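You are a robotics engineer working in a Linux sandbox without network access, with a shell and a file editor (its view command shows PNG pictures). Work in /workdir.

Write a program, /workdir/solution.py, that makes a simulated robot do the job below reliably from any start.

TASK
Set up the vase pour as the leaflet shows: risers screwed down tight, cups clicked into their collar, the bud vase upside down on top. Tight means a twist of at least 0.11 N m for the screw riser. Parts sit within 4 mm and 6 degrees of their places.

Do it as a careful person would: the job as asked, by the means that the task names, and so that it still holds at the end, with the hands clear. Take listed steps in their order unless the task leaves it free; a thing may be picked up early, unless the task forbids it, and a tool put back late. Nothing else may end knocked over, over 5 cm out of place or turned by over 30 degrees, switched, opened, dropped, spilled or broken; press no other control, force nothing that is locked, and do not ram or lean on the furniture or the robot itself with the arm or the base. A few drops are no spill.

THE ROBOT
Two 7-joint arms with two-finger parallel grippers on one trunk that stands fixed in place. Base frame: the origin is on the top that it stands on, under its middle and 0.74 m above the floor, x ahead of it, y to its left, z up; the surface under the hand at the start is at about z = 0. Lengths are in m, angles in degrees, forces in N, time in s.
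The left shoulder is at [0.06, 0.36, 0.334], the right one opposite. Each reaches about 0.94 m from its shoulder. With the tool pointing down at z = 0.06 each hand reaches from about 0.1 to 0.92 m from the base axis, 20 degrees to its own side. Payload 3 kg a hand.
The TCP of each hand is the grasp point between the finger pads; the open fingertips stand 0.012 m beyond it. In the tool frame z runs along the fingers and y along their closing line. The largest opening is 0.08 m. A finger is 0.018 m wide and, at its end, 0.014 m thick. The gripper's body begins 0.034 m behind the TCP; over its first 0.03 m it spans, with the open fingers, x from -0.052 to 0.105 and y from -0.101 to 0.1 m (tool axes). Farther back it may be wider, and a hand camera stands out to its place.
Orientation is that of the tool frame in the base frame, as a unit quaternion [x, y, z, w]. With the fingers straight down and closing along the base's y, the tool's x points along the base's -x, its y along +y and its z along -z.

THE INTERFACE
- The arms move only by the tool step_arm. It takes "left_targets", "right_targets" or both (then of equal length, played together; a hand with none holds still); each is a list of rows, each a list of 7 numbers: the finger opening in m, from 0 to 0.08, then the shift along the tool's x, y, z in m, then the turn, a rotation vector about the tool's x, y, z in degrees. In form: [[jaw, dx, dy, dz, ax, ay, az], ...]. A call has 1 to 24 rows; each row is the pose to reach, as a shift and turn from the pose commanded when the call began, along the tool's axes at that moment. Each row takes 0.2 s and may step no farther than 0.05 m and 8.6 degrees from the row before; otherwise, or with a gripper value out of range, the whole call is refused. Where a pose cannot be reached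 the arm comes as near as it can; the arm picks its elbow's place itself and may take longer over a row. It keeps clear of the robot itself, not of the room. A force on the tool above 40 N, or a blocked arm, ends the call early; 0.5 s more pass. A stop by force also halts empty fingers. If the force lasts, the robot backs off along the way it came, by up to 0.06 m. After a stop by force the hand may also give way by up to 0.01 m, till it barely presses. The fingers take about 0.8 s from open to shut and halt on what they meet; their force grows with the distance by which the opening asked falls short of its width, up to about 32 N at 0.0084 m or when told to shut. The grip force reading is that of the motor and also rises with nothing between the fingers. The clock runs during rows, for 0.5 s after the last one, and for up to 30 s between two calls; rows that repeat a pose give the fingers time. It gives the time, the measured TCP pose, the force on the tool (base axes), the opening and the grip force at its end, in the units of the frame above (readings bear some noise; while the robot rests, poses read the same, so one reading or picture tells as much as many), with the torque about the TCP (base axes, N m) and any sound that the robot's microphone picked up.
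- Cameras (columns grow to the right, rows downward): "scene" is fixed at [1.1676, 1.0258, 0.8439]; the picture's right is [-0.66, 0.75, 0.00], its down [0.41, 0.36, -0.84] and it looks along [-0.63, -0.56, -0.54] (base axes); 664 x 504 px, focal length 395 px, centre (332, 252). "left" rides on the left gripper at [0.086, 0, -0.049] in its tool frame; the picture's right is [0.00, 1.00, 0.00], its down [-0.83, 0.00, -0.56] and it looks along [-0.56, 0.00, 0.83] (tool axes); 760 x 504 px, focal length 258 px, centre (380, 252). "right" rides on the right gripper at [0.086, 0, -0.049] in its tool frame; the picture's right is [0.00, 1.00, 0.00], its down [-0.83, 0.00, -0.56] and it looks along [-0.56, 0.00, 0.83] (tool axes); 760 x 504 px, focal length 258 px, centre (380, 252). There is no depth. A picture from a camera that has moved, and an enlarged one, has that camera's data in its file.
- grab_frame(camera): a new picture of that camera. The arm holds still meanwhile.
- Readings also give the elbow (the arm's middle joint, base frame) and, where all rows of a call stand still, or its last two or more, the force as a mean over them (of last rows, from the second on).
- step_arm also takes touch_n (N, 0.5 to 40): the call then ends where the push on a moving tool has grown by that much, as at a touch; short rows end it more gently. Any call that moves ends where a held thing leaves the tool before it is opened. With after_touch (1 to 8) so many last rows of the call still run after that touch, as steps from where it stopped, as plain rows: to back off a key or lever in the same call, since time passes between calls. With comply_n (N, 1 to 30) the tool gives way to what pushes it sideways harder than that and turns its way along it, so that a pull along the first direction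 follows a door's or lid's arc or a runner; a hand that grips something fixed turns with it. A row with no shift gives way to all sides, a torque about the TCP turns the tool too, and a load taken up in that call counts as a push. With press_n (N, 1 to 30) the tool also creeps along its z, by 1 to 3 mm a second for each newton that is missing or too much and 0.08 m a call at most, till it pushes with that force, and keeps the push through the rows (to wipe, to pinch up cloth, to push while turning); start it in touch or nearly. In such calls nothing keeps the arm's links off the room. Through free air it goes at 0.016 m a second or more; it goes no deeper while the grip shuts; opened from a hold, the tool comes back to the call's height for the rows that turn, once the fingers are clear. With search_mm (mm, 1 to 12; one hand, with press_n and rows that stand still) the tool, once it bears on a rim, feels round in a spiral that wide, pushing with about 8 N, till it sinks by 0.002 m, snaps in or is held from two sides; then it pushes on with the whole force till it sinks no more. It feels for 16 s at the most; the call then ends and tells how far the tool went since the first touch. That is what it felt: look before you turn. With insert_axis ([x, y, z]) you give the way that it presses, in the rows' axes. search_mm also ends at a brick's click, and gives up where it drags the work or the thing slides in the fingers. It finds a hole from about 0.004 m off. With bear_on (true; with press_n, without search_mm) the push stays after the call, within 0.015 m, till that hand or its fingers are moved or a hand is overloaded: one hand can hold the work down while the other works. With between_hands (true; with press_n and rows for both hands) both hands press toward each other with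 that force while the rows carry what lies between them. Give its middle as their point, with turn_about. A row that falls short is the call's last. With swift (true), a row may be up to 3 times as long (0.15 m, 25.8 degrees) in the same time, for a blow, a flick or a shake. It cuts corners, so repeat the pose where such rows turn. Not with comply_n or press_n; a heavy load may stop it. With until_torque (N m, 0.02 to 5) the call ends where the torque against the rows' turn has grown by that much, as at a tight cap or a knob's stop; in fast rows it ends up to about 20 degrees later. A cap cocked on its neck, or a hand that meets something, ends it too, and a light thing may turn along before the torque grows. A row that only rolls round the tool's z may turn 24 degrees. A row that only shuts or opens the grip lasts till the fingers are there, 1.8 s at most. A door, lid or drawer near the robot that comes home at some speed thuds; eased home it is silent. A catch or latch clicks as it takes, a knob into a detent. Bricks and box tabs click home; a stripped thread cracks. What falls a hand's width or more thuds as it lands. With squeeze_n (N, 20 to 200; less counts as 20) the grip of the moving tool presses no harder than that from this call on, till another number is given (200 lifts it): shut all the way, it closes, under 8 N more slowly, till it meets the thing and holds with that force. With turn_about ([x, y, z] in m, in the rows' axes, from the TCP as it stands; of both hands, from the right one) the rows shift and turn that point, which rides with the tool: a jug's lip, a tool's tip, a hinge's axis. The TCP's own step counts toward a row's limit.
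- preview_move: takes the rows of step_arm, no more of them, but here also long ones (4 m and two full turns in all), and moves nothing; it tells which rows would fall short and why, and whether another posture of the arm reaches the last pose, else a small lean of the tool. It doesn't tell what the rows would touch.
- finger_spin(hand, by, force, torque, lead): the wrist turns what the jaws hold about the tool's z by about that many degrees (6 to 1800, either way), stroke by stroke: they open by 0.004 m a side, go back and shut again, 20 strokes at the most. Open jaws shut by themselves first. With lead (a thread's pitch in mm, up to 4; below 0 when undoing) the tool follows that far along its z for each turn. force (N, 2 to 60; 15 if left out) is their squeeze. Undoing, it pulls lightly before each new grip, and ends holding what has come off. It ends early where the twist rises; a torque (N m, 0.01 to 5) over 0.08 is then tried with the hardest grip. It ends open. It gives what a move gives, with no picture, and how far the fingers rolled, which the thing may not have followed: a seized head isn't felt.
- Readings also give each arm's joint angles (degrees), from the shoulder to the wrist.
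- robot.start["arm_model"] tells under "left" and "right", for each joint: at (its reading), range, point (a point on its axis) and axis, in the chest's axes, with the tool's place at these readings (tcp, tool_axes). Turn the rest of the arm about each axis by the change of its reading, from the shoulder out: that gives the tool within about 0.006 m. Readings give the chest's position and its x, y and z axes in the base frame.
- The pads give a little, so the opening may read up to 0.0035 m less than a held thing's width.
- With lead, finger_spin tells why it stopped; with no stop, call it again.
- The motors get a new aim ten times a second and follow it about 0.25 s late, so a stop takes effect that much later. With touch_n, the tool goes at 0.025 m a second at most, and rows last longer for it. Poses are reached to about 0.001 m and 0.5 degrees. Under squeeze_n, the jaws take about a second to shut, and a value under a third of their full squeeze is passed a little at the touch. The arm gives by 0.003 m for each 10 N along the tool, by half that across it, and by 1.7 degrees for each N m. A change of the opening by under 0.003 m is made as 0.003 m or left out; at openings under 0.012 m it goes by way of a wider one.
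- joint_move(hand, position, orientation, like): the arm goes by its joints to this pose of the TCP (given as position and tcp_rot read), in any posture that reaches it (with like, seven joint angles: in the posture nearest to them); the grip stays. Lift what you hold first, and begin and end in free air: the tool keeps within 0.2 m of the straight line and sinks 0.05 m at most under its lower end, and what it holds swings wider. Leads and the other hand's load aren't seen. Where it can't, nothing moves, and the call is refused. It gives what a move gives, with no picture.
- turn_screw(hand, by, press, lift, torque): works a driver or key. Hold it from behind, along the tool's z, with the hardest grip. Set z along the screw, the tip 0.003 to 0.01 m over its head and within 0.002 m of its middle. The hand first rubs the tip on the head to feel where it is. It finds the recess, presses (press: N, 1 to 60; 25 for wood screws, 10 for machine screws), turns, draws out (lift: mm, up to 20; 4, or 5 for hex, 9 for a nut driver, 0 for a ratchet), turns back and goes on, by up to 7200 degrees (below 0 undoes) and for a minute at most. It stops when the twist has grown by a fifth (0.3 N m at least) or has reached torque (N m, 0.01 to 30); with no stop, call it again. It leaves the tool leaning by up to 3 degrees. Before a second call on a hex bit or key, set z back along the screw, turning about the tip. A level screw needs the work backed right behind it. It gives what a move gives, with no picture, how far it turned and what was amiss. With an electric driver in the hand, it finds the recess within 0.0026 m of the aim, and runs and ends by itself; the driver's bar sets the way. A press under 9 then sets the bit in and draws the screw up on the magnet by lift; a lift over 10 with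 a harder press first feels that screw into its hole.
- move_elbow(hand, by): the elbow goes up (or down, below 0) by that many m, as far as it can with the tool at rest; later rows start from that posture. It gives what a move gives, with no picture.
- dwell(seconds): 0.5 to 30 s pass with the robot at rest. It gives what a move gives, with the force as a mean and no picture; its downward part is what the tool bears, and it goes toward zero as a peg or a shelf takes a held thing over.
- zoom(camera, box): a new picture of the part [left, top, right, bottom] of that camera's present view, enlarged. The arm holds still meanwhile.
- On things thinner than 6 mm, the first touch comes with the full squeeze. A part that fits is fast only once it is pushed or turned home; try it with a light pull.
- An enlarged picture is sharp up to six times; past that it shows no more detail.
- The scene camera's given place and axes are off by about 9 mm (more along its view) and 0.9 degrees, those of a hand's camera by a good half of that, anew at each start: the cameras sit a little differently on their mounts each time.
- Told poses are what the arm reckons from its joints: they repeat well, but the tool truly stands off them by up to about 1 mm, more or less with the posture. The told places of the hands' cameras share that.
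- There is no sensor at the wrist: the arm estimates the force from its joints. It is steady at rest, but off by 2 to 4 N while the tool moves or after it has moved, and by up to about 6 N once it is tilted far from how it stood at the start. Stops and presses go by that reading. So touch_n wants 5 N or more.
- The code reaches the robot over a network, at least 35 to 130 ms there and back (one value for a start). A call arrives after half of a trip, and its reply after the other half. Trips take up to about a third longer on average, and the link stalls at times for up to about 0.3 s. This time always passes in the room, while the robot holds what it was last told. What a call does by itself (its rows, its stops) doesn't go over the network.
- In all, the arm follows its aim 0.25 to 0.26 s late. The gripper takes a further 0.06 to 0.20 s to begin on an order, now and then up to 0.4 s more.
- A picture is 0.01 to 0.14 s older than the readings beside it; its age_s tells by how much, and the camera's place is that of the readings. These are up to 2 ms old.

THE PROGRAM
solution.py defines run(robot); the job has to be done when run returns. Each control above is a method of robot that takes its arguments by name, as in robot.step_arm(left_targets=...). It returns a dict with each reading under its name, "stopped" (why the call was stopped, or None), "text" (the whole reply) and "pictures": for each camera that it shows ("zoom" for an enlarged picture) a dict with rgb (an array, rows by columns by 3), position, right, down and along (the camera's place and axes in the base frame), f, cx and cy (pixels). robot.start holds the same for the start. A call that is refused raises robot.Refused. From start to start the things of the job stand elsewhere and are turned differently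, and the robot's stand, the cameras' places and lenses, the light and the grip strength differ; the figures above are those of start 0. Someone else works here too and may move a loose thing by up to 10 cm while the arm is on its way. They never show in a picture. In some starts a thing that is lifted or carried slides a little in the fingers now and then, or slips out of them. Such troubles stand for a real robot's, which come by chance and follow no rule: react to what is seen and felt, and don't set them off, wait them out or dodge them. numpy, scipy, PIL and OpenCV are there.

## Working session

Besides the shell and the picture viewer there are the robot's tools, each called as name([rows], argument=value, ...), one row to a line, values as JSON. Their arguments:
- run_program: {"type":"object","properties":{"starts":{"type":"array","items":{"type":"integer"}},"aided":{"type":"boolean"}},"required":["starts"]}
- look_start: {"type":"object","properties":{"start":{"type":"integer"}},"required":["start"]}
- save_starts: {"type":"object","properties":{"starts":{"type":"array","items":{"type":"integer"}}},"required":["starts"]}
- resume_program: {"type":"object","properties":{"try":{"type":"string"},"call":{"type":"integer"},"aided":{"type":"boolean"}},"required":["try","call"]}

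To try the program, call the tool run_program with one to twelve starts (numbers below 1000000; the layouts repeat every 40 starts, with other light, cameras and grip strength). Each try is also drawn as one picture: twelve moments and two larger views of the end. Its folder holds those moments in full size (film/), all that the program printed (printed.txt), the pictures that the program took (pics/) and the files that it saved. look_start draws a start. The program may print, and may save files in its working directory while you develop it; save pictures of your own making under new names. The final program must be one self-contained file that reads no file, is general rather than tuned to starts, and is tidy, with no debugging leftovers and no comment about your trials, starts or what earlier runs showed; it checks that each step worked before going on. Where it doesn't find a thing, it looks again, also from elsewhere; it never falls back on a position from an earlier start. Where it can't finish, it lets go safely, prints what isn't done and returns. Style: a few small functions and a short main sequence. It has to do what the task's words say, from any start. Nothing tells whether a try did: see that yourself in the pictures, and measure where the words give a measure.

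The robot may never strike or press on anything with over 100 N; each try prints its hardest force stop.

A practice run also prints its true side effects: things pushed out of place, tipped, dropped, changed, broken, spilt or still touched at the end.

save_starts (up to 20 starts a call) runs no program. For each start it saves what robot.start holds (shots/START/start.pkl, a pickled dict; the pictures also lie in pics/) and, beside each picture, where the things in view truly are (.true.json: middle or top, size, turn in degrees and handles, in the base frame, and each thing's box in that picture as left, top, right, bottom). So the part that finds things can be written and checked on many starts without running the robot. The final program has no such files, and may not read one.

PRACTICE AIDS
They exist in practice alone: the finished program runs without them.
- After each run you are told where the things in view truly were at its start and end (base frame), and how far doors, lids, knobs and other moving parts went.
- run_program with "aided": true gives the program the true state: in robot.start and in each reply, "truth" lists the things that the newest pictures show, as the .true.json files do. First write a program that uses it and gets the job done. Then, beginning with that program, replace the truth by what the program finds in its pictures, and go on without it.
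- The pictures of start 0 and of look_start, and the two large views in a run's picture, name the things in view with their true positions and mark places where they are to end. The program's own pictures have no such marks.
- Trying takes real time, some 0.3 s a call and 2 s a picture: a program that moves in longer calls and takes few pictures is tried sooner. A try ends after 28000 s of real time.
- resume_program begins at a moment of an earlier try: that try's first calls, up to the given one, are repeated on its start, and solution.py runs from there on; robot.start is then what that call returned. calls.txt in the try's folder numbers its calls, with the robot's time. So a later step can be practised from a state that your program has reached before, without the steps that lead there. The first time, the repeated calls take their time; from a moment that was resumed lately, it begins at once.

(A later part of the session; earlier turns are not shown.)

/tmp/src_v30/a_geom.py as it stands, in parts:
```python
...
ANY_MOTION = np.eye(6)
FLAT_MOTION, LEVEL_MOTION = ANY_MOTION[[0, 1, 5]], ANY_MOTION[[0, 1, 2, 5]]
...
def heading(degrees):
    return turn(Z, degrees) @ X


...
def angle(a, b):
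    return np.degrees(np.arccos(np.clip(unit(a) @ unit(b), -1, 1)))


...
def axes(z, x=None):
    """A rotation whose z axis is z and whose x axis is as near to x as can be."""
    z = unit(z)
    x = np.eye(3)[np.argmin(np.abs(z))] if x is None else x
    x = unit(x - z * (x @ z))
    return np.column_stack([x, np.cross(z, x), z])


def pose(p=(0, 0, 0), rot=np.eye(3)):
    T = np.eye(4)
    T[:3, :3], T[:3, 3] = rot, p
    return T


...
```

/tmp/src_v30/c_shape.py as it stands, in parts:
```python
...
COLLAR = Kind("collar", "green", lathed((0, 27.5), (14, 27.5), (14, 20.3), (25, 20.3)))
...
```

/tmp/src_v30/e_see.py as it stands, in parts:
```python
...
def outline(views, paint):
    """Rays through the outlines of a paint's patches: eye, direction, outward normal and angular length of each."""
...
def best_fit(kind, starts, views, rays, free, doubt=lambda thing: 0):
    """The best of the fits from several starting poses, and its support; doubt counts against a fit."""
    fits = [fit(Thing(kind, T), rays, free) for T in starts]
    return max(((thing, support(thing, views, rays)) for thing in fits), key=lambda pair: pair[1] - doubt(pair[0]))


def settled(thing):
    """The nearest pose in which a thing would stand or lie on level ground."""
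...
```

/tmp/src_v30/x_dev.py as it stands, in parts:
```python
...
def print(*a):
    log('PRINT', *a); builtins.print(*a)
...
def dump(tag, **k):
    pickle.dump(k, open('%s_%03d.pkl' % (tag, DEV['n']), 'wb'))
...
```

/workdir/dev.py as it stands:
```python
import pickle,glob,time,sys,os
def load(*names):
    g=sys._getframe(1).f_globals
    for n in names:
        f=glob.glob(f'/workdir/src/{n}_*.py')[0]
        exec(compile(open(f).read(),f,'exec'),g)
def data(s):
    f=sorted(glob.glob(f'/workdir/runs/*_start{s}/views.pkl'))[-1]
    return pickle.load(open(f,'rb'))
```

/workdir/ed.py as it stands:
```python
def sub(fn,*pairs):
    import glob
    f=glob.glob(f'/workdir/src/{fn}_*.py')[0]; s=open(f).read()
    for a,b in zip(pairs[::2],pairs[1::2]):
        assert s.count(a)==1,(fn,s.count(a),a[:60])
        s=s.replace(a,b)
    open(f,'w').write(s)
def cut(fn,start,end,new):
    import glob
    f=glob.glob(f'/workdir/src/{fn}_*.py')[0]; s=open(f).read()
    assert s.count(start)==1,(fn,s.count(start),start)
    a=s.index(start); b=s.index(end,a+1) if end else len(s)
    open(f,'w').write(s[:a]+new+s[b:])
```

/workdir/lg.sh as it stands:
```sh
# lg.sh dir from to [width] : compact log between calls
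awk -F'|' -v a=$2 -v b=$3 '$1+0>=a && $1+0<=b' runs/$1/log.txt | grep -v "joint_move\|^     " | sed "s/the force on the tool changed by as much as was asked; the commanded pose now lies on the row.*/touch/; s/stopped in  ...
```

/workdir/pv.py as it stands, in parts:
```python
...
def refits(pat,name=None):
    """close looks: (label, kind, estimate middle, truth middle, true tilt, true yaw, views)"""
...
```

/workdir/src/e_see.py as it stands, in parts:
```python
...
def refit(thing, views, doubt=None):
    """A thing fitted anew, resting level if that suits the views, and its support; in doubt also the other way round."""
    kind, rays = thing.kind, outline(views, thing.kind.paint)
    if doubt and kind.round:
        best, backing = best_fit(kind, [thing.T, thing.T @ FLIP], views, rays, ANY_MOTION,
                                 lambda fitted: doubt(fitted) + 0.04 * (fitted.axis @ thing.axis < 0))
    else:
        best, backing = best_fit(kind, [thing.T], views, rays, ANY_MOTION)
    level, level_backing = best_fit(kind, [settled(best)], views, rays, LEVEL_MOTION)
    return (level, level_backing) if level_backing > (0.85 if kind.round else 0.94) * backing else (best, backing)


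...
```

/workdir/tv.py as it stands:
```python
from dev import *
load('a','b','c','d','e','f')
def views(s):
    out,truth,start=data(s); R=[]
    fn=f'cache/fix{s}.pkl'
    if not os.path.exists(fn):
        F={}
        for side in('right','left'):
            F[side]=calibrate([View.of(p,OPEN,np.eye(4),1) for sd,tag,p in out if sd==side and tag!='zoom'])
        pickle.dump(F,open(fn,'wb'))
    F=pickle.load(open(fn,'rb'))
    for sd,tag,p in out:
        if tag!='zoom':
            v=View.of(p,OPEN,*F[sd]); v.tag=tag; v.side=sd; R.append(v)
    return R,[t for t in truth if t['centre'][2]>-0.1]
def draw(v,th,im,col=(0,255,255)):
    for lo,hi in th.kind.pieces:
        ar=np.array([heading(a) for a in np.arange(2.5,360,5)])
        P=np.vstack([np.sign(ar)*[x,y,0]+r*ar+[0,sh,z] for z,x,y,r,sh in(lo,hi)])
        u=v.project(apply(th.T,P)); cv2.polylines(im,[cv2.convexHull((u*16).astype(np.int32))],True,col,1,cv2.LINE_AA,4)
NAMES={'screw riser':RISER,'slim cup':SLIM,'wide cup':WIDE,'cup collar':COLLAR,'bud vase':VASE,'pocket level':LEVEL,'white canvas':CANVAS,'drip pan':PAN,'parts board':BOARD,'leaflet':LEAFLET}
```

```bash
cd /workdir && bash lg.sh 032_start81 405 475 170 | head -70; echo ======; bash lg.sh 032_start97 41 53 200; echo =====; bash lg.sh 032_start97 690 755 170
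```

```text
407|1303 s {'touch_n': 8} r [453.2 -388.9 36.1] w69.6 F[0.6, 0.2, 0.4]  
408|1306 s {'squeeze_n': 20} r [453.3 -388.9 36.1] w49.8 F[0.8, 0.4, 0.6]  
410|1307 s  r [453.0 -388.8 66.8] w49.8 F[0.7, -1.1, -0.7]  
411|1307 hold collar d 0.0 [0.0 0.0 0.0] rot 0 TRUE slide [0.7 -0.3 0.7] off [-0.8 -3.1 0.8] tilt 18
412|1311 s  r [452.9 -389.0 160.0] w49.8 F[1.9, -0.2, -1.5]  
413|1316 s  r [455.3 -104.1 177.4] w49.8 F[1.5, -1.9, 0.7]  
414|1319 s  r [456.4 25.3 187.6] w49.8 F[1.8, -2.5, -0.2]  
415|1320 s  r [456.6 24.9 187.7] w49.8 F[1.9, -2.5, -0.2]  
416|1320 hold collar d 0.0 [0.0 0.0 0.0] rot 0 TRUE slide [-0.6 0.2 -0.1] off [-1.4 -2.8 0.7] tilt 18
417|1322 s  r [456.0 25.4 187.7] w49.8 F[2.8, -1.3, 0.0]  
418|1325 s {'touch_n': 5} r [456.1 26.1 171.9] w49.8 F[1.5, 0.0, 3.0] ["STOP 11: touch
419|1326 s {'touch_n': 5} r [456.3 26.2 171.5] w49.6 F[1.3, 1.1, -2.7] ["STOP 3: touch
419|1326 lowered, above goal 13.0
420|1343 s {'press_n': 8, 'search_mm': 4} r [456.3 27.1 160.6] w49.2 F[-0.4, 0.7, 8.2] ['the right tool went since the first touch: [-0.0002, 0.0011, -0.001]'] 
421|1345 s {'touch_n': 5} r [456.5 26.8 161.1] w49.2 F[0.6, -0.1, 1.5] ["STOP 3: touch
421|1345 lowered, above goal 2.6
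422|1346 s  r [455.9 26.5 160.9] w69.2 F[1.4, -0.1, -0.2]  
423|1347 s  r [456.2 25.6 221.1] w69.2 F[2.9, 0.1, -1.2]  
424|1350 s  r [456.0 25.9 220.8] w23.2 F[3.4, 0.5, -1.0]  
426|1352 s  r [455.5 26.1 182.8] w23.2 F[0.6, -0.2, 1.7]  
427|1356 s {'touch_n': 5} r [456.2 27.2 154.0] w23.2 F[1.8, 0.4, 1.4]  
427|1356 PRINT Setback: the fingertips did not meet the collar
427|1356 === STEP 8 collar cpu 95
428|1357 s  r [456.3 27.2 154.1] w38.2 F[1.8, 0.5, 1.3]  
429|1358 s  r [457.0 27.2 214.5] w38.2 F[0.3, 1.5, 0.0]  
430|1360 s  r [457.4 27.2 214.8] w80.0 F[-0.7, 1.0, 0.6]  
431|1362    jmove  r [481.6 -200.4 321.8] w80.0 F[1.3, -0.1, -0.1]  OFF POSTURE [ 18.  -3.   0. 121.   7.  83.  16.] vs [28.2, -3.3, -10.1, 121.4, 6.2, 82.8, 16.3]
446|1377 pan pan [455.0 25.3 10.0] tilt 0.0 yaw -169.7 | err [-0.0 0.3 -0.0] tilt 0 yaw -170.0
446|1377 refit slim cup [438.5 -265.6 26.2] tilt 88.6 yaw -12.5 | err [0.5 0.4 0.2] tilt 89 yaw 77.0 sup 0.89 moved [0.2 -0.0 0.2]
446|1377 refit vase [599.2 515.2 54.1] tilt 180.0 yaw -129.4 | err [1.2 -0.8 2.1] tilt 0 yaw 11.0 sup 0.75 moved [-1.0 0.3 1.4]
446|1377 refit collar [439.3 54.1 147.8] tilt 0.0 yaw 120.1 | err [-8.7 -154.9 130.8] tilt 10 yaw -30.0 sup 0.09 moved [-17.2 27.3 1.7]
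446|1377 refit canvas [455.7 25.7 55.9] tilt 0.0 yaw 10.0 | err [-0.3 0.7 -1.1] tilt 0 yaw 10.0 sup 0.86 moved [0.8 0.6 -0.3]
446|1377 refit level [534.9 40.1 79.4] tilt 0.0 yaw 99.9 | err [-0.1 0.1 0.4] tilt 0 yaw -80.0 sup 0.80 moved [-0.1 1.1 0.5]
446|1377 refit wide cup [452.3 10.1 102.4] tilt 0.0 yaw -65.9 | err [0.3 0.1 0.4] tilt 0 yaw -174.0 sup 0.89 moved [-3.3 -14.9 -1.0]
446|1377 survey 
450|1383 pan pan [454.7 25.9 10.0] tilt 0.0 yaw -169.6 | err [-0.3 0.9 -0.0] tilt 0 yaw -170.0
454|1386 refit wide cup [452.5 10.1 103.3] tilt 0.0 yaw -172.7 | err [0.5 0.1 1.3] tilt 0 yaw -174.0 sup 0.90 moved [0.2 0.0 0.9]
454|1386 plan right wide cup tool tilt 0 cam z -0.00 pitch 0 at [452.5 10.1 125.7]
457|1392 s {'touch_n': 8} r [452.9 10.1 126.2] w80.0 F[2.7, 1.1, 2.5]  
458|1394 s {'squeeze_n': 20} r [452.8 10.2 126.0] w45.8 F[2.8, 1.2, 2.3]  
460|1395 s  r [452.5 10.1 156.3] w45.8 F[1.0, -0.2, -2.9]  
461|1395 hold wide cup d 0.0 [0.0 0.0 0.0] rot 0 TRUE slide [-0.2 -0.3 0.3] off [-0.0 -0.6 -0.2] tilt 0
462|1398 s  r [455.3 26.2 145.9] w45.8 F[0.4, -0.9, -1.3]  
463|1399 s  r [455.1 25.1 145.5] w45.8 F[0.6, -0.3, 0.8]  
464|1399 hold wide cup d 0.0 [0.0 0.0 0.0] rot 0 TRUE slide [0.2 0.6 0.2] off [0.2 -0.0 -0.0] tilt 0
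465|1401 s  r [455.1 25.1 145.6] w45.8 F[0.6, -0.2, 0.9]  
466|1404 s {'touch_n': 5} r [455.4 25.8 125.6] w45.8 F[0.4, 0.3, 0.2] ["STOP 12: touch
467|1405 s {'touch_n': 5} r [455.6 26.1 125.6] w45.8 F[-0.2, 0.2, 0.9] ["STOP 3: touch
467|1405 lowered, above goal -0.4
468|1406 s  r [455.6 26.1 125.5] w80.0 F[2.2, 1.0, 0.2]  
469|1408 s  r [455.0 26.1 185.6] w80.0 F[1.7, 1.1, -0.8]  
473|1412 refit wide cup [455.9 25.9 103.2] tilt 0.0 yaw -126.0 | err [-0.1 0.9 1.2] tilt 0 yaw -174.0 sup 0.93 moved [0.3 -0.2 1.1]
473|1412 === STEP 8 collar cpu 101
======
44|82 pan pan [508.3 23.5 10.0] tilt 0.0 yaw 93.7 | err [0.3 0.5 -0.0] tilt 0 yaw 94.0
48|87 refit riser [504.9 -309.7 27.1] tilt 90.0 yaw -88.5 | err [0.9 0.3 1.1] tilt 90 yaw 2.0 sup 0.89 moved [-0.3 0.3 0.0]
48|87 plan right riser tool tilt 23 cam z -0.38 pitch 67 at [504.9 -310.4 29.7]
49|90 s  r [540.5 -194.9 155.1] w51.0 F[0.6, -0.9, -0.7]  
52|97 s {'touch_n': 8} r [505.4 -315.8 43.0] w51.0 F[0.5, 0.5, -1.5] ["STOP 3: touch
52|97 PRINT Setback: the right hand was held up
52|97 === STEP 1 riser cpu 32
53|98 s  r [505.3 -315.9 43.7] w65.9 F[-1.3, 0.6, -2.0]  
=====
690|1760 s  r [433.7 116.4 330.3] w79.5 F[-0.3, -2.1, -1.0]  
692|1764 s  r [580.5 -330.2 165.2] w79.5 F[-0.3, -1.3, -0.5]  
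695|1765 refit vase [479.2 -263.8 37.3] tilt 92.1 yaw -119.5 | err [0.2 1.2 0.3] tilt 88 yaw -39.0 sup 0.84 moved [-0.3 0.2 0.8]
695|1765 plan right vase tool tilt 10 cam z -0.17 pitch 82 at [475.9 -269.6 33.4]
696|1771 s  r [459.9 -145.2 164.8] w71.5 F[-0.3, -1.5, -0.9]  
698|1774 s  r [471.2 -277.9 91.6] w71.5 F[0.2, 0.9, 0.0]  
700|1777 s {'touch_n': 8} r [475.9 -269.8 33.9] w71.5 F[0.7, 0.1, 0.9]  
701|1779 s {'squeeze_n': 20} r [475.8 -269.7 33.9] w50.1 F[0.3, 1.1, 2.7]  
703|1780 s  r [474.8 -269.6 63.5] w50.1 F[-1.0, -0.6, -1.8]  
704|1780 hold vase d 0.0 [0.0 0.0 0.0] rot 0 TRUE slide [0.0 -0.0 -0.4] off [0.2 0.0 -0.3] tilt 88
705|1787 s  r [474.3 -269.5 280.5] w50.1 F[-0.4, -0.1, -3.1]  
706|1792 s  r [506.1 7.6 335.0] w50.1 F[-1.9, -4.1, 0.4]  
707|1793 s  r [506.7 18.7 337.6] w50.1 F[-2.7, -3.3, -0.4]  
708|1794 s  r [506.8 18.7 336.7] w50.1 F[-2.4, -4.2, 0.3]  
709|1794 hold vase d 0.0 [0.0 0.0 0.0] rot 0 TRUE slide [-0.2 0.1 -0.2] off [-0.0 0.2 -0.5] tilt 179
710|1796 s  r [507.6 19.4 336.3] w50.1 F[-2.5, -4.0, 0.7]  
711|1802 s {'touch_n': 5} r [507.6 19.2 288.6] w50.1 F[-3.5, -3.7, -0.9]  
712|1807 s {'touch_n': 5} r [506.9 18.8 241.2] w50.1 F[-1.8, -3.0, -0.5]  
713|1810 s {'touch_n': 5} r [507.1 19.5 220.3] w50.1 F[-2.3, -3.7, 0.6] ["STOP 13: touch
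714|1811 s {'touch_n': 5} r [507.1 19.6 220.3] w50.1 F[-2.2, -4.1, 0.9] ["STOP 3: touch
714|1811 lowered, above goal -0.4
715|1813 s  r [506.6 18.6 220.5] w71.0 F[-3.1, -3.2, 1.6]  
716|1814 s  r [491.1 76.9 228.3] w71.0 F[-1.7, -2.7, 0.8]  
717|1815 s  r [491.2 76.7 228.1] w80.0 F[-1.7, -2.6, 0.9]  
717|1815 PRINT Setback: no free way for the right arm
717|1815 === STEP 10 vase cpu 148
735|1840 pan pan [507.2 20.3 10.0] tilt 0.0 yaw 91.8 | err [1.2 0.3 -0.0] tilt 0 yaw 92.0
735|1840 refit vase [507.2 21.2 213.7] tilt 0.0 yaw 44.6 | err [1.2 0.2 -0.3] tilt 180 yaw 94.0 sup 0.81 moved [0.6 -0.3 0.1]
735|1840 refit canvas [508.7 21.7 55.6] tilt 0.0 yaw 92.0 | err [1.7 0.7 -1.4] tilt 0 yaw 92.0 sup 0.65 moved [0.5 0.5 -0.7]
735|1840 refit level [510.9 -57.6 78.4] tilt 0.0 yaw 1.4 | err [0.9 0.4 -0.6] tilt 0 yaw -179.0 sup 0.80 moved [0.7 1.9 -1.0]
735|1840 refit wide cup [507.1 22.3 100.7] tilt 0.0 yaw 1.3 | err [1.1 2.3 -1.3] tilt 0 yaw 76.0 sup 0.49 moved [1.3 0.8 -2.4]
735|1840 refit collar [507.2 21.2 142.1] tilt 0.0 yaw -9.1 | err [1.2 1.2 0.1] tilt 0 yaw -107.0 sup 0.55 moved [0.7 1.0 -1.3]
735|1840 refit slim cup [493.7 9.6 210.9] tilt 0.0 yaw 0.2 | err [-12.3 -10.4 9.9] tilt 0 yaw -165.0 sup 0.02 moved [-12.8 -10.9 8.7]
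735|1840 survey 
739|1848 s  r [589.5 -65.0 329.5] w80.0 F[0.6, -0.9, -0.3]  
741|1851 s  r [513.7 139.8 272.4] w80.0 F[0.9, -1.6, -1.3]  
742|1851 refit collar [506.4 20.9 143.1] tilt 0.0 yaw 24.3 | err [0.4 0.9 1.1] tilt 0 yaw -107.0 sup 0.47 moved [-0.1 0.6 -0.3]
743|1852 s  r [513.5 139.1 329.4] w80.0 F[0.4, -2.1, -1.9]  
747|1855 refit vase [507.2 21.8 212.4] tilt 0.0 yaw -43.8 | err [1.2 0.8 -1.6] tilt 180 yaw 94.0 sup 0.80 moved [-0.0 0.6 -1.4]
751|1858 refit vase [507.4 21.4 212.6] tilt 0.0 yaw -2.2 | err [1.4 0.4 -1.4] tilt 180 yaw 94.0 sup 0.83 moved [0.1 -0.4 0.3]
753|1863 END cpu 151
```

```bash
cd /workdir && bash lg.sh 032_start81 392 408 170; grep "collar" runs/032_start81/log.txt | head -12 | cut -c1-150; sed -n '/^446|1377 survey/,+6p' runs/032_start81/log.txt | cut -c1-130; bash lg.sh 032_start81 474 530 150 | grep -v " s  r"; cat t31.py | head -20; grep -n "COLLAR\b" src/c_shape.py
```

```text
394|1283 refit wide cup [456.4 24.9 103.6] tilt 0.0 yaw 115.5 | err [0.4 -0.1 1.6] tilt 0 yaw -174.0 sup 0.90 moved [0.4 0.1 1.6]
394|1283 === STEP 8 collar cpu 90
399|1292 refit wide cup [456.1 25.5 103.4] tilt 0.0 yaw 173.0 | err [0.1 0.5 1.4] tilt 0 yaw -174.0 sup 0.92 moved [-0.4 0.6 -0.2]
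402|1297    jmove  r [427.9 -272.5 150.2] w79.6 F[0.3, -0.7, -0.7]  OFF POSTURE [ 15.  -1.   0. 149.  -8.  49. -14.] vs [5.1, -1.6, 10.3, 148.9, -7.4, 48.8, -14.7]
403|1297 refit collar [453.4 -389.3 22.5] tilt 0.0 yaw 98.6 | err [-0.6 1.7 1.5] tilt 19 yaw -75.0 sup 0.83 moved [-0.4 0.4 0.5]
403|1297 plan right collar tool tilt 0 cam z -0.00 pitch 0 at [453.4 -389.3 36.5]
404|1299 s  r [428.7 -272.4 150.1] w69.6 F[0.8, -0.5, -0.8]  
407|1303 s {'touch_n': 8} r [453.2 -388.9 36.1] w69.6 F[0.6, 0.2, 0.4]  
408|1306 s {'squeeze_n': 20} r [453.3 -388.9 36.1] w49.8 F[0.8, 0.4, 0.6]  
     collar [454.4 -390.8 21.7] tilt 16.2 yaw -76.1 | err [0.4 0.2 0.7] tilt 19 yaw -75.0 
113|339 refit collar [453.8 -389.7 22.0] tilt 0.0 yaw 109.5 | err [-0.2 1.3 1.0] tilt 19 yaw -75.0 sup 0.74 moved [-0.6 1.1 0.3]
     collar [453.8 -389.7 22.0] tilt 0.0 yaw 109.5 | err [-0.2 1.3 1.0] tilt 19 yaw -75.0 
394|1283 === STEP 8 collar cpu 90
403|1297 refit collar [453.4 -389.3 22.5] tilt 0.0 yaw 98.6 | err [-0.6 1.7 1.5] tilt 19 yaw -75.0 sup 0.83 moved [-0.4 0.4 0.5]
403|1297 plan right collar tool tilt 0 cam z -0.00 pitch 0 at [453.4 -389.3 36.5]
411|1307 hold collar d 0.0 [0.0 0.0 0.0] rot 0 TRUE slide [0.7 -0.3 0.7] off [-0.8 -3.1 0.8] tilt 18
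416|1320 hold collar d 0.0 [0.0 0.0 0.0] rot 0 TRUE slide [-0.6 0.2 -0.1] off [-1.4 -2.8 0.7] tilt 18
427|1356 PRINT Setback: the fingertips did not meet the collar
427|1356 === STEP 8 collar cpu 95
446|1377 refit collar [439.3 54.1 147.8] tilt 0.0 yaw 120.1 | err [-8.7 -154.9 130.8] tilt 10 yaw -30.0 sup 0.09 moved [-17.2 27.3 1.7]
     collar [447.7 209.5 16.9] tilt 6.5 yaw -96.8 | err [-0.3 0.5 -0.1] tilt 10 yaw -30.0
446|1377 survey 
     pan [455.0 25.3 10.0] tilt 0.0 yaw -169.7 | err [-0.0 0.3 -0.0] tilt 0 yaw -170.0 
     slim cup [438.5 -265.6 26.2] tilt 88.6 yaw -12.5 | err [0.5 0.4 0.2] tilt 89 yaw 77.0 
     vase [599.2 515.2 54.1] tilt 180.0 yaw -129.4 | err [1.2 -0.8 2.1] tilt 0 yaw 11.0 
     wide cup [452.3 10.1 102.4] tilt 0.0 yaw -65.9 | err [0.3 0.1 0.4] tilt 0 yaw -174.0 
     collar [447.7 209.5 16.9] tilt 6.5 yaw -96.8 | err [-0.3 0.5 -0.1] tilt 10 yaw -30.0
447|1381    joint_move  r [618.3 -10.2 234.1] w80.0 F[2.4, -1.2, -0.9]  
479|1421 refit wide cup [456.9 25.2 103.5] tilt 0.0 yaw 132.2 | err [0.9 0.2 1.5] tilt 0 yaw -174.0 sup 0.89 moved [0.9 -0.7 0.4]
483|1426 refit collar [448.9 209.9 18.0] tilt 0.0 yaw 77.3 | err [0.9 0.9 1.0] tilt 10 yaw -30.0 sup 0.88 moved [1.2 0.4 1.1]
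483|1426 plan left collar tool tilt 0 cam z -0.00 pitch 0 at [448.9 209.9 36.5]
484|1428 s  l [477.1 316.4 172.5] w70.0 F[-0.2, -1.4, 0.9]  
487|1432 s {'touch_n': 8} l [449.3 210.2 36.6] w70.0 F[0.1, -1.0, 1.0]  
488|1435 s {'squeeze_n': 20} l [449.2 210.2 36.6] w39.2 F[0.2, -0.8, 1.0]  
490|1436 s  l [448.9 210.3 66.5] w39.2 F[0.9, -1.2, 1.0]  
491|1436 hold collar d 0.0 [0.0 0.0 0.0] rot 0 TRUE slide [-0.2 0.2 -0.1] off [-0.9 0.9 4.5] tilt 10
492|1440 s  l [448.2 210.5 195.2] w39.2 F[1.2, -0.9, 0.4]  
493|1444 s  l [457.5 24.8 194.9] w39.2 F[1.8, 1.1, 1.1]  
494|1445 s  l [457.3 25.6 187.7] w39.2 F[0.7, -0.3, 2.4]  
495|1445 hold collar d 0.0 [0.0 0.0 0.0] rot 0 TRUE slide [-0.4 0.3 0.2] off [-1.3 1.2 4.7] tilt 10
496|1447 s  l [457.2 25.6 187.8] w39.2 F[2.0, 0.5, 2.5]  
497|1450 s {'touch_n': 5} l [456.9 24.6 166.6] w39.2 F[0.9, -0.4, 1.3] ["STOP 13: touch
498|1452 s {'touch_n': 5} l [457.0 24.8 163.9] w39.2 F[0.7, -0.9, 3.5] ["STOP 4: touch
499|1453 s {'touch_n': 5} l [456.4 25.3 163.3] w39.2 F[1.6, -1.5, 1.5] ["STOP 3: touch
499|1453 lowered, above goal 4.8
500|1454 s  l [456.4 25.3 163.3] w69.2 F[1.8, -1.7, 0.6]  
501|1456 s  l [456.2 25.0 223.8] w69.2 F[1.6, -0.8, 0.8]  
502|1458 s  l [456.2 25.0 223.5] w23.2 F[1.6, -0.6, 0.5]  
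504|1460 s  l [456.4 25.9 184.7] w23.2 F[0.6, -0.7, 1.8]  
505|1463 s {'touch_n': 5} l [456.8 25.5 168.5] w23.2 F[0.5, -1.1, 2.7] ["STOP 10: touch
506|1464 s {'touch_n': 5} l [457.1 25.2 168.4] w23.2 F[1.5, -1.0, 2.2] ["STOP 3: touch
506|1464 top at 156.4
507|1465 s  l [457.1 25.3 168.3] w23.2 F[1.8, -0.7, 7.2]  
508|1466 s  l [457.6 25.2 168.1] w23.2 F[-0.1, 0.8, 12.7]  
509|1468 s  l [457.3 25.1 167.1] w23.2 F[-2.8, 2.5, 17.5] ['heard: snap'] 
510|1470 s  l [456.9 25.6 188.8] w23.2 F[2.4, -1.1, 0.3]  
511|1470 s  l [457.0 25.0 228.9] w23.2 F[2.1, -0.5, 0.5]  
512|1472 s  l [457.1 25.0 228.7] w80.0 F[1.9, -0.3, 0.6]  
516|1476 refit collar [459.3 23.7 144.0] tilt 0.0 yaw -8.8 | err [0.3 -0.3 2.0] tilt 0 yaw -31.0 sup 0.83 moved [2.4 -1.4 0.5]
517|1478 s  l [564.0 78.1 271.7] w69.0 F[1.9, -0.9, 1.3]  
519|1482 s {'touch_n': 8} l [459.2 23.6 159.1] w69.0 F[1.0, -1.2, 2.2]  
520|1485 s {'squeeze_n': 20} l [459.2 23.7 158.9] w39.4 F[1.2, -1.5, 2.2]  
521|1486 s  l [458.8 23.6 162.3] w39.4 F[1.6, -0.5, 0.9]  
522|1487 s  l [456.0 24.5 162.1] w39.4 F[0.6, -0.1, 0.9]  
523|1487 s  l [456.0 24.7 162.0] w39.4 F[0.5, 0.2, 0.5]  
524|1489 s {'touch_n': 5} l [456.0 25.9 158.8] w39.4 F[1.1, -0.1, 1.7] ["STOP 4: touch
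525|1490 s {'touch_n': 5} l [455.7 25.5 158.8] w39.4 F[1.2, -0.8, 1.0] ["STOP 3: touch
525|1490 lowered, above goal -0.2
526|1491 s  l [455.7 25.5 158.7] w69.4 F[1.2, -0.8, 0.4]  
527|1493 s  l [455.7 25.9 219.5] w69.4 F[1.3, -0.8, 0.4]  
528|1494 s  l [455.6 25.6 219.3] w80.0 F[0.9, -0.2, -0.2]  
from pv import *
d=sys.argv[1]; g=grabs(d); st=state(d); ims=[]
for n in sys.argv[2:]:
    c=max(k for k in g if k<=int(n)); ims.append(np.array(Image.open(g[c]).convert('RGB')))
while len(ims)%2: ims.append(ims[0]*0)
Image.fromarray(np.vstack([np.hstack(ims[i:i+2]) for i in range(0,len(ims),2)])).save('m.png')
83:COLLAR = Kind("collar", "green", lathed((0, 27.5), (14, 27.5), (14, 20.3), (25, 20.3)))
```

```bash
cd /workdir && cat > t51.py <<'EOF'
from pv import *
name=sys.argv[2]
for r in refits(sys.argv[1],name):
    if r['sup']<0.45 or np.linalg.norm(r['est']-r['truth'])>0.01: continue
    k=r['kind']; rays=outline(r['views'],k.paint)
    T=pose(r['est'],axes(heading(r['yaw'])*np.sin(np.radians(r['tilt']))+Z*np.cos(np.radians(r['tilt']))+1e-6*X))
    if np.linalg.norm(r['views'][0].eye-r['est'])>0.3 or np.linalg.norm(r['views'][1].eye-r['est'])>0.3: continue
    b,s=best_fit(k,[T],r['views'],rays,ANY_MOTION); b2,s2=best_fit(k,[b.T],r['views'],rays,ANY_MOTION)
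    l,ls=best_fit(k,[settled(b)],r['views'],rays,LEVEL_MOTION)
    print(r['label'],'z %.0f'%(1000*r['est'][2]),'true %.0f'%r['ttilt'],'free %.1f %.2f'%(angle(b.axis,Z),s),'again %.1f %.2f'%(angle(b2.axis,Z),s2),'level %.2f ratio %.2f'%(ls,ls/s),flush=True)
EOF
(timeout 550 python3 t51.py '032_*' collar > o1.txt 2>&1 & timeout 550 python3 t51.py '02[89]_*' collar > o2.txt 2>&1; wait); cat o1.txt o2.txt | sort -k5,5n -k7,7n | awk '$5>0 || $7>3.5' | cut -c1-120; cat o1.txt o2.txt | wc -l
```

```text
028_start2:468 z 144 true 0 free 3.6 0.69 again 5.1 0.69 level 0.68 ratio 0.99
028_start9:496 z 142 true 0 free 3.6 0.93 again 3.6 0.92 level 0.91 ratio 0.98
032_start92:452 z 21 true 0 free 3.6 0.93 again 3.6 0.93 level 0.92 ratio 0.99
032_start97:689 z 143 true 0 free 3.6 0.68 again 5.3 0.69 level 0.69 ratio 1.01
032_start83:538 z 144 true 0 free 3.7 0.66 again 4.1 0.67 level 0.66 ratio 1.01
028_start17:478 z 21 true 0 free 3.8 0.92 again 3.8 0.92 level 0.92 ratio 1.00
032_start91:423 z 21 true 0 free 3.8 0.90 again 3.9 0.90 level 0.90 ratio 1.00
032_start91:528 z 145 true 0 free 3.8 0.65 again 6.3 0.65 level 0.65 ratio 1.00
028_start18:534 z 141 true 0 free 4.0 0.70 again 4.2 0.70 level 0.70 ratio 1.00
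032_start89:550 z 143 true 0 free 4.0 0.69 again 5.7 0.68 level 0.68 ratio 0.99
032_start93:493 z 142 true 0 free 4.1 0.66 again 5.2 0.66 level 0.66 ratio 1.00
028_start12:745 z 145 true 0 free 4.2 0.68 again 6.3 0.68 level 0.68 ratio 1.01
029_start53:520 z 144 true 0 free 4.2 0.68 again 4.7 0.68 level 0.67 ratio 1.00
028_start12:505 z 20 true 0 free 4.4 0.92 again 4.5 0.93 level 0.92 ratio 0.99
029_start52:511 z 21 true 0 free 4.4 0.94 again 4.4 0.94 level 0.92 ratio 0.99
032_start81:588 z 144 true 0 free 4.7 0.67 again 5.1 0.67 level 0.67 ratio 1.00
028_start12:691 z 144 true 0 free 5.0 0.68 again 6.6 0.68 level 0.68 ratio 1.00
029_start47:514 z 144 true 0 free 5.0 0.69 again 5.8 0.68 level 0.68 ratio 0.99
029_start46:557 z 144 true 0 free 5.1 0.68 again 7.5 0.68 level 0.68 ratio 1.00
029_start40:485 z 144 true 0 free 5.3 0.66 again 6.0 0.67 level 0.66 ratio 0.99
028_start10:568 z 144 true 0 free 5.5 0.69 again 6.6 0.69 level 0.68 ratio 0.99
032_start97:742 z 143 true 0 free 5.5 0.48 again 23.8 0.53 level 0.47 ratio 0.98
028_start2:366 z 20 true 0 free 5.7 0.88 again 5.8 0.88 level 0.86 ratio 0.98
032_start88:691 z 145 true 0 free 5.7 0.68 again 7.8 0.68 level 0.67 ratio 0.99
029_start46:588 z 144 true 0 free 6.0 0.67 again 8.5 0.67 level 0.66 ratio 1.00
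028_start5:446 z 144 true 0 free 9.4 0.68 again 10.6 0.67 level 0.66 ratio 0.98
032_start81:483 z 18 true 10 free 8.8 0.92 again 8.9 0.91 level 0.87 ratio 0.94
028_start16:451 z 19 true 16 free 15.2 0.93 again 15.2 0.93 level 0.75 ratio 0.81
028_start1:334 z 22 true 19 free 16.1 0.91 again 16.2 0.91 level 0.80 ratio 0.88
032_start81:403 z 22 true 19 free 16.9 0.93 again 17.0 0.93 level 0.82 ratio 0.88
032_start89:443 z 22 true 19 free 17.4 0.94 again 17.9 0.94 level 0.83 ratio 0.89
028_start9:444 z 21 true 19 free 17.9 0.94 again 18.8 0.93 level 0.83 ratio 0.89
173
```

```bash
cd /workdir && cat > t52.py <<'EOF'
from pv import *
out=[]
for r in refits(sys.argv[1]):
    k=r['kind']
    if not k.round or k is COLLAR or r['sup']<0.45 or np.linalg.norm(r['est']-r['truth'])>0.01: continue
    if max(np.linalg.norm(v.eye-r['est']) for v in r['views'])>0.3: continue
    rays=outline(r['views'],k.paint)
    T=pose(r['est'],axes(heading(r['yaw'])*np.sin(np.radians(r['tilt']))+Z*np.cos(np.radians(r['tilt']))+1e-6*X))
    b,s=best_fit(k,[T],r['views'],rays,ANY_MOTION)
    l,ls=best_fit(k,[settled(b)],r['views'],rays,LEVEL_MOTION)
    out.append((r['label'],k.name,r['est'][2],r['ttilt'],angle(b.axis,Z),angle(l.axis,Z),angle(b.axis,l.axis),s,ls/s))
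pickle.dump(out,open(sys.argv[2],'wb'))
EOF
(timeout 570 python3 t52.py '032_*' r1.pkl > o1.txt 2>&1 & timeout 570 python3 t52.py '029_*' r2.pkl > o2.txt 2>&1; wait); cat o1.txt o2.txt; python3 - <<'EOF'
import pickle
R=pickle.load(open('/workdir/r1.pkl','rb'))+pickle.load(open('/workdir/r2.pkl','rb'))
print(len(R))
f=lambda t:min(t,180-t)
for r in sorted(R,key=lambda r:(r[1],r[8])):
    dev=abs(f(r[3])-f(r[5]))
    if r[8]<0.96 or dev>3: print(r[0],r[1],'z %.0f true %.0f free %.1f level %.1f diff %.1f sup %.2f ratio %.2f'%(r[2]*1000,*r[3:]),'TILTED' if dev>3 else '')
EOF
```

```text
bash: 12233 Killed                     timeout 570 python3 t52.py '029_*' r2.pkl > o2.txt 2>&1
Traceback (most recent call last):
  File "<stdin>", line 2, in <module>
FileNotFoundError: [Errno 2] No such file or directory: '/workdir/r2.pkl'
```

```bash
cd /workdir && sed -i "s/^for r in refits(sys.argv\[1\]):/for r in (r for d in sorted(glob.glob('runs\/'+sys.argv[1])) for r in refits(d[5:])):/" t52.py && (timeout 570 python3 t52.py '028_*' r3.pkl > o1.txt 2>&1 & timeout 570 python3 t52.py '029_*' r2.pkl > o2.txt 2>&1; wait); cat o1.txt o2.txt; cat > t53.py <<'EOF'
import pickle,glob
R=sum((pickle.load(open(f,'rb')) for f in glob.glob('/workdir/r[123].pkl')),[])
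print(len(R))
f=lambda t:min(t,180-t)
for r in sorted(R,key=lambda r:(r[1],r[8])):
    dev=abs(f(r[3])-f(r[5]))
    if r[8]<0.94 or dev>3: print(r[0],r[1],'z %.0f true %.0f free %.1f level %.1f diff %.1f sup %.2f ratio %.2f'%(r[2]*1000,*r[3:]),'TILTED' if dev>3 else '')
EOF
python3 t53.py
```

```text
574
032_start88:279 riser z 27 true 18 free 17.2 level 0.0 diff 17.2 sup 0.88 ratio 0.47 TILTED
032_start89:52 riser z 22 true 112 free 111.6 level 90.0 diff 23.1 sup 0.80 ratio 0.61 TILTED
028_start9:52 riser z 21 true 112 free 111.4 level 90.0 diff 22.6 sup 0.82 ratio 0.63 TILTED
032_start89:48 riser z 22 true 112 free 111.1 level 90.0 diff 21.7 sup 0.82 ratio 0.68 TILTED
028_start18:49 riser z 23 true 73 free 76.4 level 90.0 diff 13.7 sup 0.83 ratio 0.69 TILTED
028_start9:48 riser z 22 true 112 free 111.7 level 90.0 diff 22.5 sup 0.86 ratio 0.69 TILTED
032_start98:49 riser z 23 true 73 free 76.4 level 90.0 diff 13.7 sup 0.82 ratio 0.70 TILTED
029_start43:49 riser z 22 true 111 free 107.4 level 90.0 diff 17.8 sup 0.85 ratio 0.70 TILTED
029_start43:53 riser z 22 true 111 free 109.5 level 90.0 diff 20.4 sup 0.77 ratio 0.71 TILTED
032_start83:53 riser z 23 true 111 free 109.0 level 90.0 diff 19.2 sup 0.75 ratio 0.71 TILTED
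032_start83:49 riser z 22 true 111 free 105.8 level 90.0 diff 16.1 sup 0.78 ratio 0.74 TILTED
028_start5:93 riser z 25 true 74 free 72.1 level 90.0 diff 18.5 sup 0.78 ratio 0.76 TILTED
028_start10:503 slim cup z 26 true 79 free 79.7 level 88.6 diff 9.5 sup 0.86 ratio 0.83 TILTED
029_start43:520 slim cup z 203 true 0 free 3.5 level 0.0 diff 3.5 sup 0.73 ratio 0.88 
028_start19:505 slim cup z 203 true 0 free 2.3 level 0.0 diff 2.3 sup 0.70 ratio 0.89 
032_start83:514 slim cup z 204 true 0 free 3.0 level 0.0 diff 3.0 sup 0.70 ratio 0.89 
029_start44:498 slim cup z 202 true 0 free 3.5 level 0.0 diff 3.5 sup 0.74 ratio 0.90 
032_start86:463 slim cup z 202 true 0 free 2.1 level 0.0 diff 2.1 sup 0.71 ratio 0.90 
029_start43:504 slim cup z 203 true 0 free 3.0 level 0.0 diff 3.0 sup 0.73 ratio 0.90 
032_start84:538 slim cup z 203 true 0 free 3.0 level 0.0 diff 3.0 sup 0.75 ratio 0.91 
032_start83:529 slim cup z 204 true 0 free 2.4 level 0.0 diff 2.4 sup 0.70 ratio 0.91 
032_start91:503 slim cup z 202 true 0 free 2.6 level 0.0 diff 2.6 sup 0.71 ratio 0.91 
032_start84:522 slim cup z 203 true 0 free 2.9 level 0.0 diff 2.9 sup 0.77 ratio 0.91 
032_start87:539 slim cup z 203 true 0 free 2.5 level 0.0 diff 2.5 sup 0.69 ratio 0.91 
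029_start47:504 slim cup z 203 true 0 free 2.7 level 0.0 diff 2.7 sup 0.72 ratio 0.91 
029_start44:482 slim cup z 202 true 0 free 3.2 level 0.0 diff 3.2 sup 0.72 ratio 0.92 
028_start7:735 slim cup z 204 true 0 free 1.9 level 0.0 diff 1.9 sup 0.74 ratio 0.92 
028_start17:589 slim cup z 202 true 0 free 2.5 level 0.0 diff 2.5 sup 0.72 ratio 0.92 
032_start89:541 slim cup z 203 true 0 free 1.8 level 0.0 diff 1.8 sup 0.75 ratio 0.92 
028_start9:539 slim cup z 202 true 0 free 2.0 level 0.0 diff 2.0 sup 0.71 ratio 0.92 
028_start14:433 slim cup z 202 true 0 free 2.8 level 0.0 diff 2.8 sup 0.68 ratio 0.92 
032_start91:519 slim cup z 201 true 0 free 2.3 level 0.0 diff 2.3 sup 0.71 ratio 0.92 
028_start1:432 slim cup z 202 true 0 free 3.1 level 0.0 diff 3.1 sup 0.72 ratio 0.93 
029_start56:668 slim cup z 203 true 0 free 1.7 level 0.0 diff 1.7 sup 0.71 ratio 0.93 
028_start14:449 slim cup z 202 true 0 free 2.7 level 0.0 diff 2.7 sup 0.69 ratio 0.93 
032_start83:498 slim cup z 204 true 0 free 2.1 level 0.0 diff 2.1 sup 0.70 ratio 0.93 
032_start87:524 slim cup z 203 true 0 free 2.2 level 0.0 diff 2.2 sup 0.70 ratio 0.93 
028_start19:521 slim cup z 203 true 0 free 2.3 level 0.0 diff 2.3 sup 0.70 ratio 0.93 
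028_start5:436 slim cup z 204 true 0 free 2.1 level 0.0 diff 2.1 sup 0.68 ratio 0.93 
028_start2:459 slim cup z 202 true 0 free 1.9 level 0.0 diff 1.9 sup 0.74 ratio 0.94 
029_start46:580 slim cup z 203 true 0 free 1.8 level 0.0 diff 1.8 sup 0.69 ratio 0.94 
032_start97:591 slim cup z 202 true 0 free 2.0 level 0.0 diff 2.0 sup 0.70 ratio 0.94 
029_start55:558 vase z 56 true 11 free 168.9 level 180.0 diff 11.1 sup 0.92 ratio 0.67 TILTED
029_start55:407 wide cup z 43 true 10 free 9.9 level 0.0 diff 9.9 sup 0.84 ratio 0.38 TILTED
032_start89:410 wide cup z 43 true 9 free 8.7 level 0.0 diff 8.7 sup 0.85 ratio 0.59 TILTED
028_start9:399 wide cup z 42 true 9 free 8.6 level 0.0 diff 8.6 sup 0.84 ratio 0.61 TILTED
```

```bash
cd /workdir && python3 - <<'EOF'
from ed import *
sub('e','''    return (level, level_backing) if level_backing > (0.85 if kind.round else 0.94) * backing else (best, backing)
''','''    share = (0.85 if angle(best.axis, level.axis) < 6 else 0.96) if kind.round else 0.94
    return (level, level_backing) if level_backing > share * backing else (best, backing)
''')
EOF
sed -n '/^40|.* survey/,+11p' runs/032_start97/log.txt | cut -c1-120; bash lg.sh 032_start97 53 84 170 | grep -v "^.*survey"; echo ====; bash lg.sh 032_start98 404 448 170; python3 t31.py runs/032_start97 47 51
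```

```text
40|59 survey 
     pan [508.5 22.7 10.0] tilt 0.0 yaw 93.8 | err [0.5 -0.3 -0.0] tilt 0 yaw 94.0 
     canvas [586.7 304.4 44.2] tilt 0.4 yaw 89.1 | err [0.7 0.4 -0.8] tilt 0 yaw 89.0 
     wide cup [441.1 250.5 48.0] tilt 0.8 yaw -111.5 | err [1.1 -0.5 1.0] tilt 0 yaw 89.0 
     vase [322.2 277.4 53.9] tilt 178.8 yaw -121.2 | err [0.2 -1.6 1.9] tilt 0 yaw 119.0 
     slim cup [588.1 -264.0 26.6] tilt 87.3 yaw 52.9 | err [1.1 1.0 0.6] tilt 89 yaw 143.0 
     riser [518.3 -182.6 27.1] tilt 88.5 yaw 21.8 | err [1.3 1.4 1.1] tilt 90 yaw 113.0 
     riser [650.4 -273.9 26.9] tilt 87.7 yaw 8.7 | err [1.4 0.1 0.9] tilt 90 yaw 99.0 
     riser [521.9 -245.4 27.3] tilt 89.8 yaw -21.8 | err [0.9 0.6 1.3] tilt 90 yaw 69.0 
     riser [505.1 -310.1 27.1] tilt 87.8 yaw -87.4 | err [1.1 -0.1 1.1] tilt 90 yaw 2.0 
     collar [524.5 -394.6 22.6] tilt 1.2 yaw 45.6 | err [0.5 -0.6 0.6] tilt 0 yaw -122.0 
     level [633.3 -184.8 25.2] tilt 2.9 yaw 19.5 | err [1.3 0.2 2.2] tilt 0 yaw -161.0
53|98 s  r [505.3 -315.9 43.7] w65.9 F[-1.3, 0.6, -2.0]  
54|99 s  r [505.7 -339.5 98.9] w65.9 F[-1.1, -0.2, -0.9]  
55|101 s  r [505.7 -339.4 98.7] w80.0 F[-1.1, -0.1, -0.9]  
64|114    jmove  l [481.2 199.8 322.7] w80.0 F[-1.0, 1.0, -0.1]  OFF POSTURE [ 18.  -3.   0. 121.   7.  83.  16.] vs [5.7, -3.5, 12.1, 121.4, 7.1, 83.0, 15.5]
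71|121 pan pan [508.5 22.8 10.0] tilt 0.0 yaw 93.7 | err [0.5 -0.2 -0.0] tilt 0 yaw 94.0
71|121 refit canvas [586.9 304.6 43.9] tilt 0.0 yaw 89.3 | err [0.9 0.6 -1.1] tilt 0 yaw 89.0 sup 0.97 moved [0.2 0.1 -0.2]
71|121 refit wide cup [441.2 250.7 47.7] tilt 0.0 yaw 66.9 | err [1.2 -0.3 0.7] tilt 0 yaw 89.0 sup 0.81 moved [0.1 0.2 -0.3]
71|121 refit vase [323.0 278.2 54.3] tilt 180.0 yaw 85.0 | err [1.0 -0.8 2.3] tilt 0 yaw 119.0 sup 0.76 moved [0.8 0.8 0.4]
71|121 refit slim cup [595.6 -263.6 26.5] tilt 88.6 yaw 53.4 | err [0.6 1.4 0.5] tilt 89 yaw 143.0 sup 0.83 moved [7.5 0.4 -0.1]
71|121 refit riser [518.2 -182.8 27.3] tilt 90.0 yaw 21.8 | err [1.2 1.2 1.3] tilt 90 yaw 113.0 sup 0.76 moved [-0.1 -0.2 0.2]
71|121 refit riser [650.2 -273.9 26.6] tilt 90.0 yaw 7.9 | err [1.2 0.1 0.6] tilt 90 yaw 99.0 sup 0.73 moved [-0.2 0.0 -0.3]
71|121 refit riser [521.8 -245.4 27.1] tilt 90.0 yaw -22.2 | err [0.8 0.6 1.1] tilt 90 yaw 69.0 sup 0.75 moved [-0.1 0.0 -0.2]
71|121 refit riser [505.1 -310.0 27.2] tilt 90.0 yaw -88.2 | err [1.1 -0.0 1.2] tilt 90 yaw 2.0 sup 0.80 moved [0.2 -0.3 0.3]
71|121 refit collar [524.4 -394.6 22.6] tilt 0.0 yaw -109.9 | err [0.4 -0.6 0.6] tilt 0 yaw -122.0 sup 0.87 moved [-0.1 0.0 0.0]
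71|121 refit level [633.0 -184.8 24.6] tilt 0.0 yaw 19.5 | err [1.0 0.2 1.6] tilt 0 yaw -161.0 sup 0.68 moved [-0.3 -0.0 -0.5]
75|127 pan pan [508.3 23.2 10.0] tilt 0.0 yaw 93.7 | err [0.3 0.2 -0.0] tilt 0 yaw 94.0
79|131 refit riser [521.7 -245.5 27.1] tilt 90.0 yaw -21.5 | err [0.7 0.5 1.1] tilt 90 yaw 69.0 sup 0.83 moved [-0.0 -0.1 -0.0]
79|131 plan right riser tool tilt 18 cam z -0.25 pitch 75 at [523.7 -244.8 34.5]
80|134 s  r [499.2 -127.1 154.8] w49.9 F[1.8, -1.4, -0.7]  
83|142 s {'touch_n': 8} r [523.2 -245.1 34.0] w49.9 F[0.2, -2.0, -1.6]  
84|144 s {'squeeze_n': 200} r [523.2 -245.0 34.1] w34.4 F[0.1, -2.0, -1.3]  
====
407|1323 pan pan [556.7 63.3 10.0] tilt 0.0 yaw -82.0 | err [1.7 0.3 -0.0] tilt 0 yaw -82.0
411|1328 refit level [690.5 -281.6 22.9] tilt 0.0 yaw 158.6 | err [0.5 0.4 -0.1] tilt 0 yaw -21.0 sup 0.88 moved [-1.7 0.7 -1.4]
411|1328 plan right level tool tilt 0 cam z -0.00 pitch 0 at [690.5 -281.6 28.0]
412|1331 s  r [726.4 -167.1 152.5] w30.2 F[-0.5, -1.9, 1.2]  
415|1336 s {'touch_n': 8} r [690.8 -281.6 27.5] w30.2 F[0.2, -1.8, 0.9]  
416|1338 s {'squeeze_n': 200} r [690.7 -281.6 27.5] w16.0 F[0.2, -1.8, 0.9]  
418|1339 s  r [690.1 -281.2 57.2] w16.0 F[-0.1, -0.2, 0.4]  
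419|1339 hold level d 0.0 [0.0 0.0 0.0] rot 0 TRUE slide [-0.7 -0.1 -0.3] off [0.2 0.1 -1.3] tilt 0
420|1341 s  r [690.2 -281.1 109.7] w16.0 F[1.1, -1.1, 0.6]  
421|1342 s  r [677.9 -243.0 110.6] w0.0 F[0.6, -2.6, 1.8] ['STOP 4: the held thing left the tool; the commanded pose is now the measured one'] 
421|1342 PRINT Setback: the level is no longer in the fingers
421|1342 === STEP 6 level cpu 97
422|1344 s  r [677.9 -243.0 110.5] w79.9 F[0.4, -2.8, 1.5]  
436|1364 pan pan [556.3 62.9 10.0] tilt 0.0 yaw -82.1 | err [1.3 -0.1 -0.0] tilt 0 yaw -82.0
436|1364 refit vase [452.9 391.5 60.5] tilt 180.0 yaw -0.8 | err [-0.1 -0.5 -0.5] tilt 0 yaw 113.0 sup 0.64 moved [0.0 0.1 -0.4]
436|1364 refit slim cup [522.8 -213.9 25.0] tilt 88.6 yaw 170.4 | err [-0.2 1.1 -1.0] tilt 89 yaw -100.0 sup 0.87 moved [0.1 0.3 -0.3]
436|1364 refit collar [649.5 -200.5 36.1] tilt 17.1 yaw -13.4 | err [5.5 -109.5 23.1] tilt 0 yaw -101.0 sup 0.16 moved [-14.2 -11.5 13.2]
436|1364 refit wide cup [495.7 515.8 38.6] tilt 0.0 yaw -87.5 | err [0.7 -0.2 0.6] tilt 0 yaw 103.0 sup 0.78 moved [0.1 0.5 1.1]
436|1364 refit canvas [556.6 63.5 55.2] tilt 0.0 yaw 98.7 | err [0.6 -0.5 -1.8] tilt 0 yaw 99.0 sup 0.93 moved [0.3 0.3 -1.1]
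436|1364 survey 
440|1371 pan pan [556.2 63.9 10.0] tilt 0.0 yaw -82.1 | err [1.2 0.9 -0.0] tilt 0 yaw -82.0
444|1378 refit level [674.2 -198.5 22.5] tilt 0.0 yaw 41.5 | err [0.2 0.5 -0.5] tilt 180 yaw 42.0 sup 0.88 moved [-0.3 -0.8 -2.2]
444|1378 plan right level tool tilt 0 cam z 0.00 pitch 180 at [650.3 -219.7 23.0]
445|1380 s  r [652.0 -81.0 152.8] w30.9 F[0.3, -0.8, 2.0]  
448|1386 s {'touch_n': 8} r [650.1 -219.6 22.7] w30.9 F[-0.8, -0.8, 1.8]  
```

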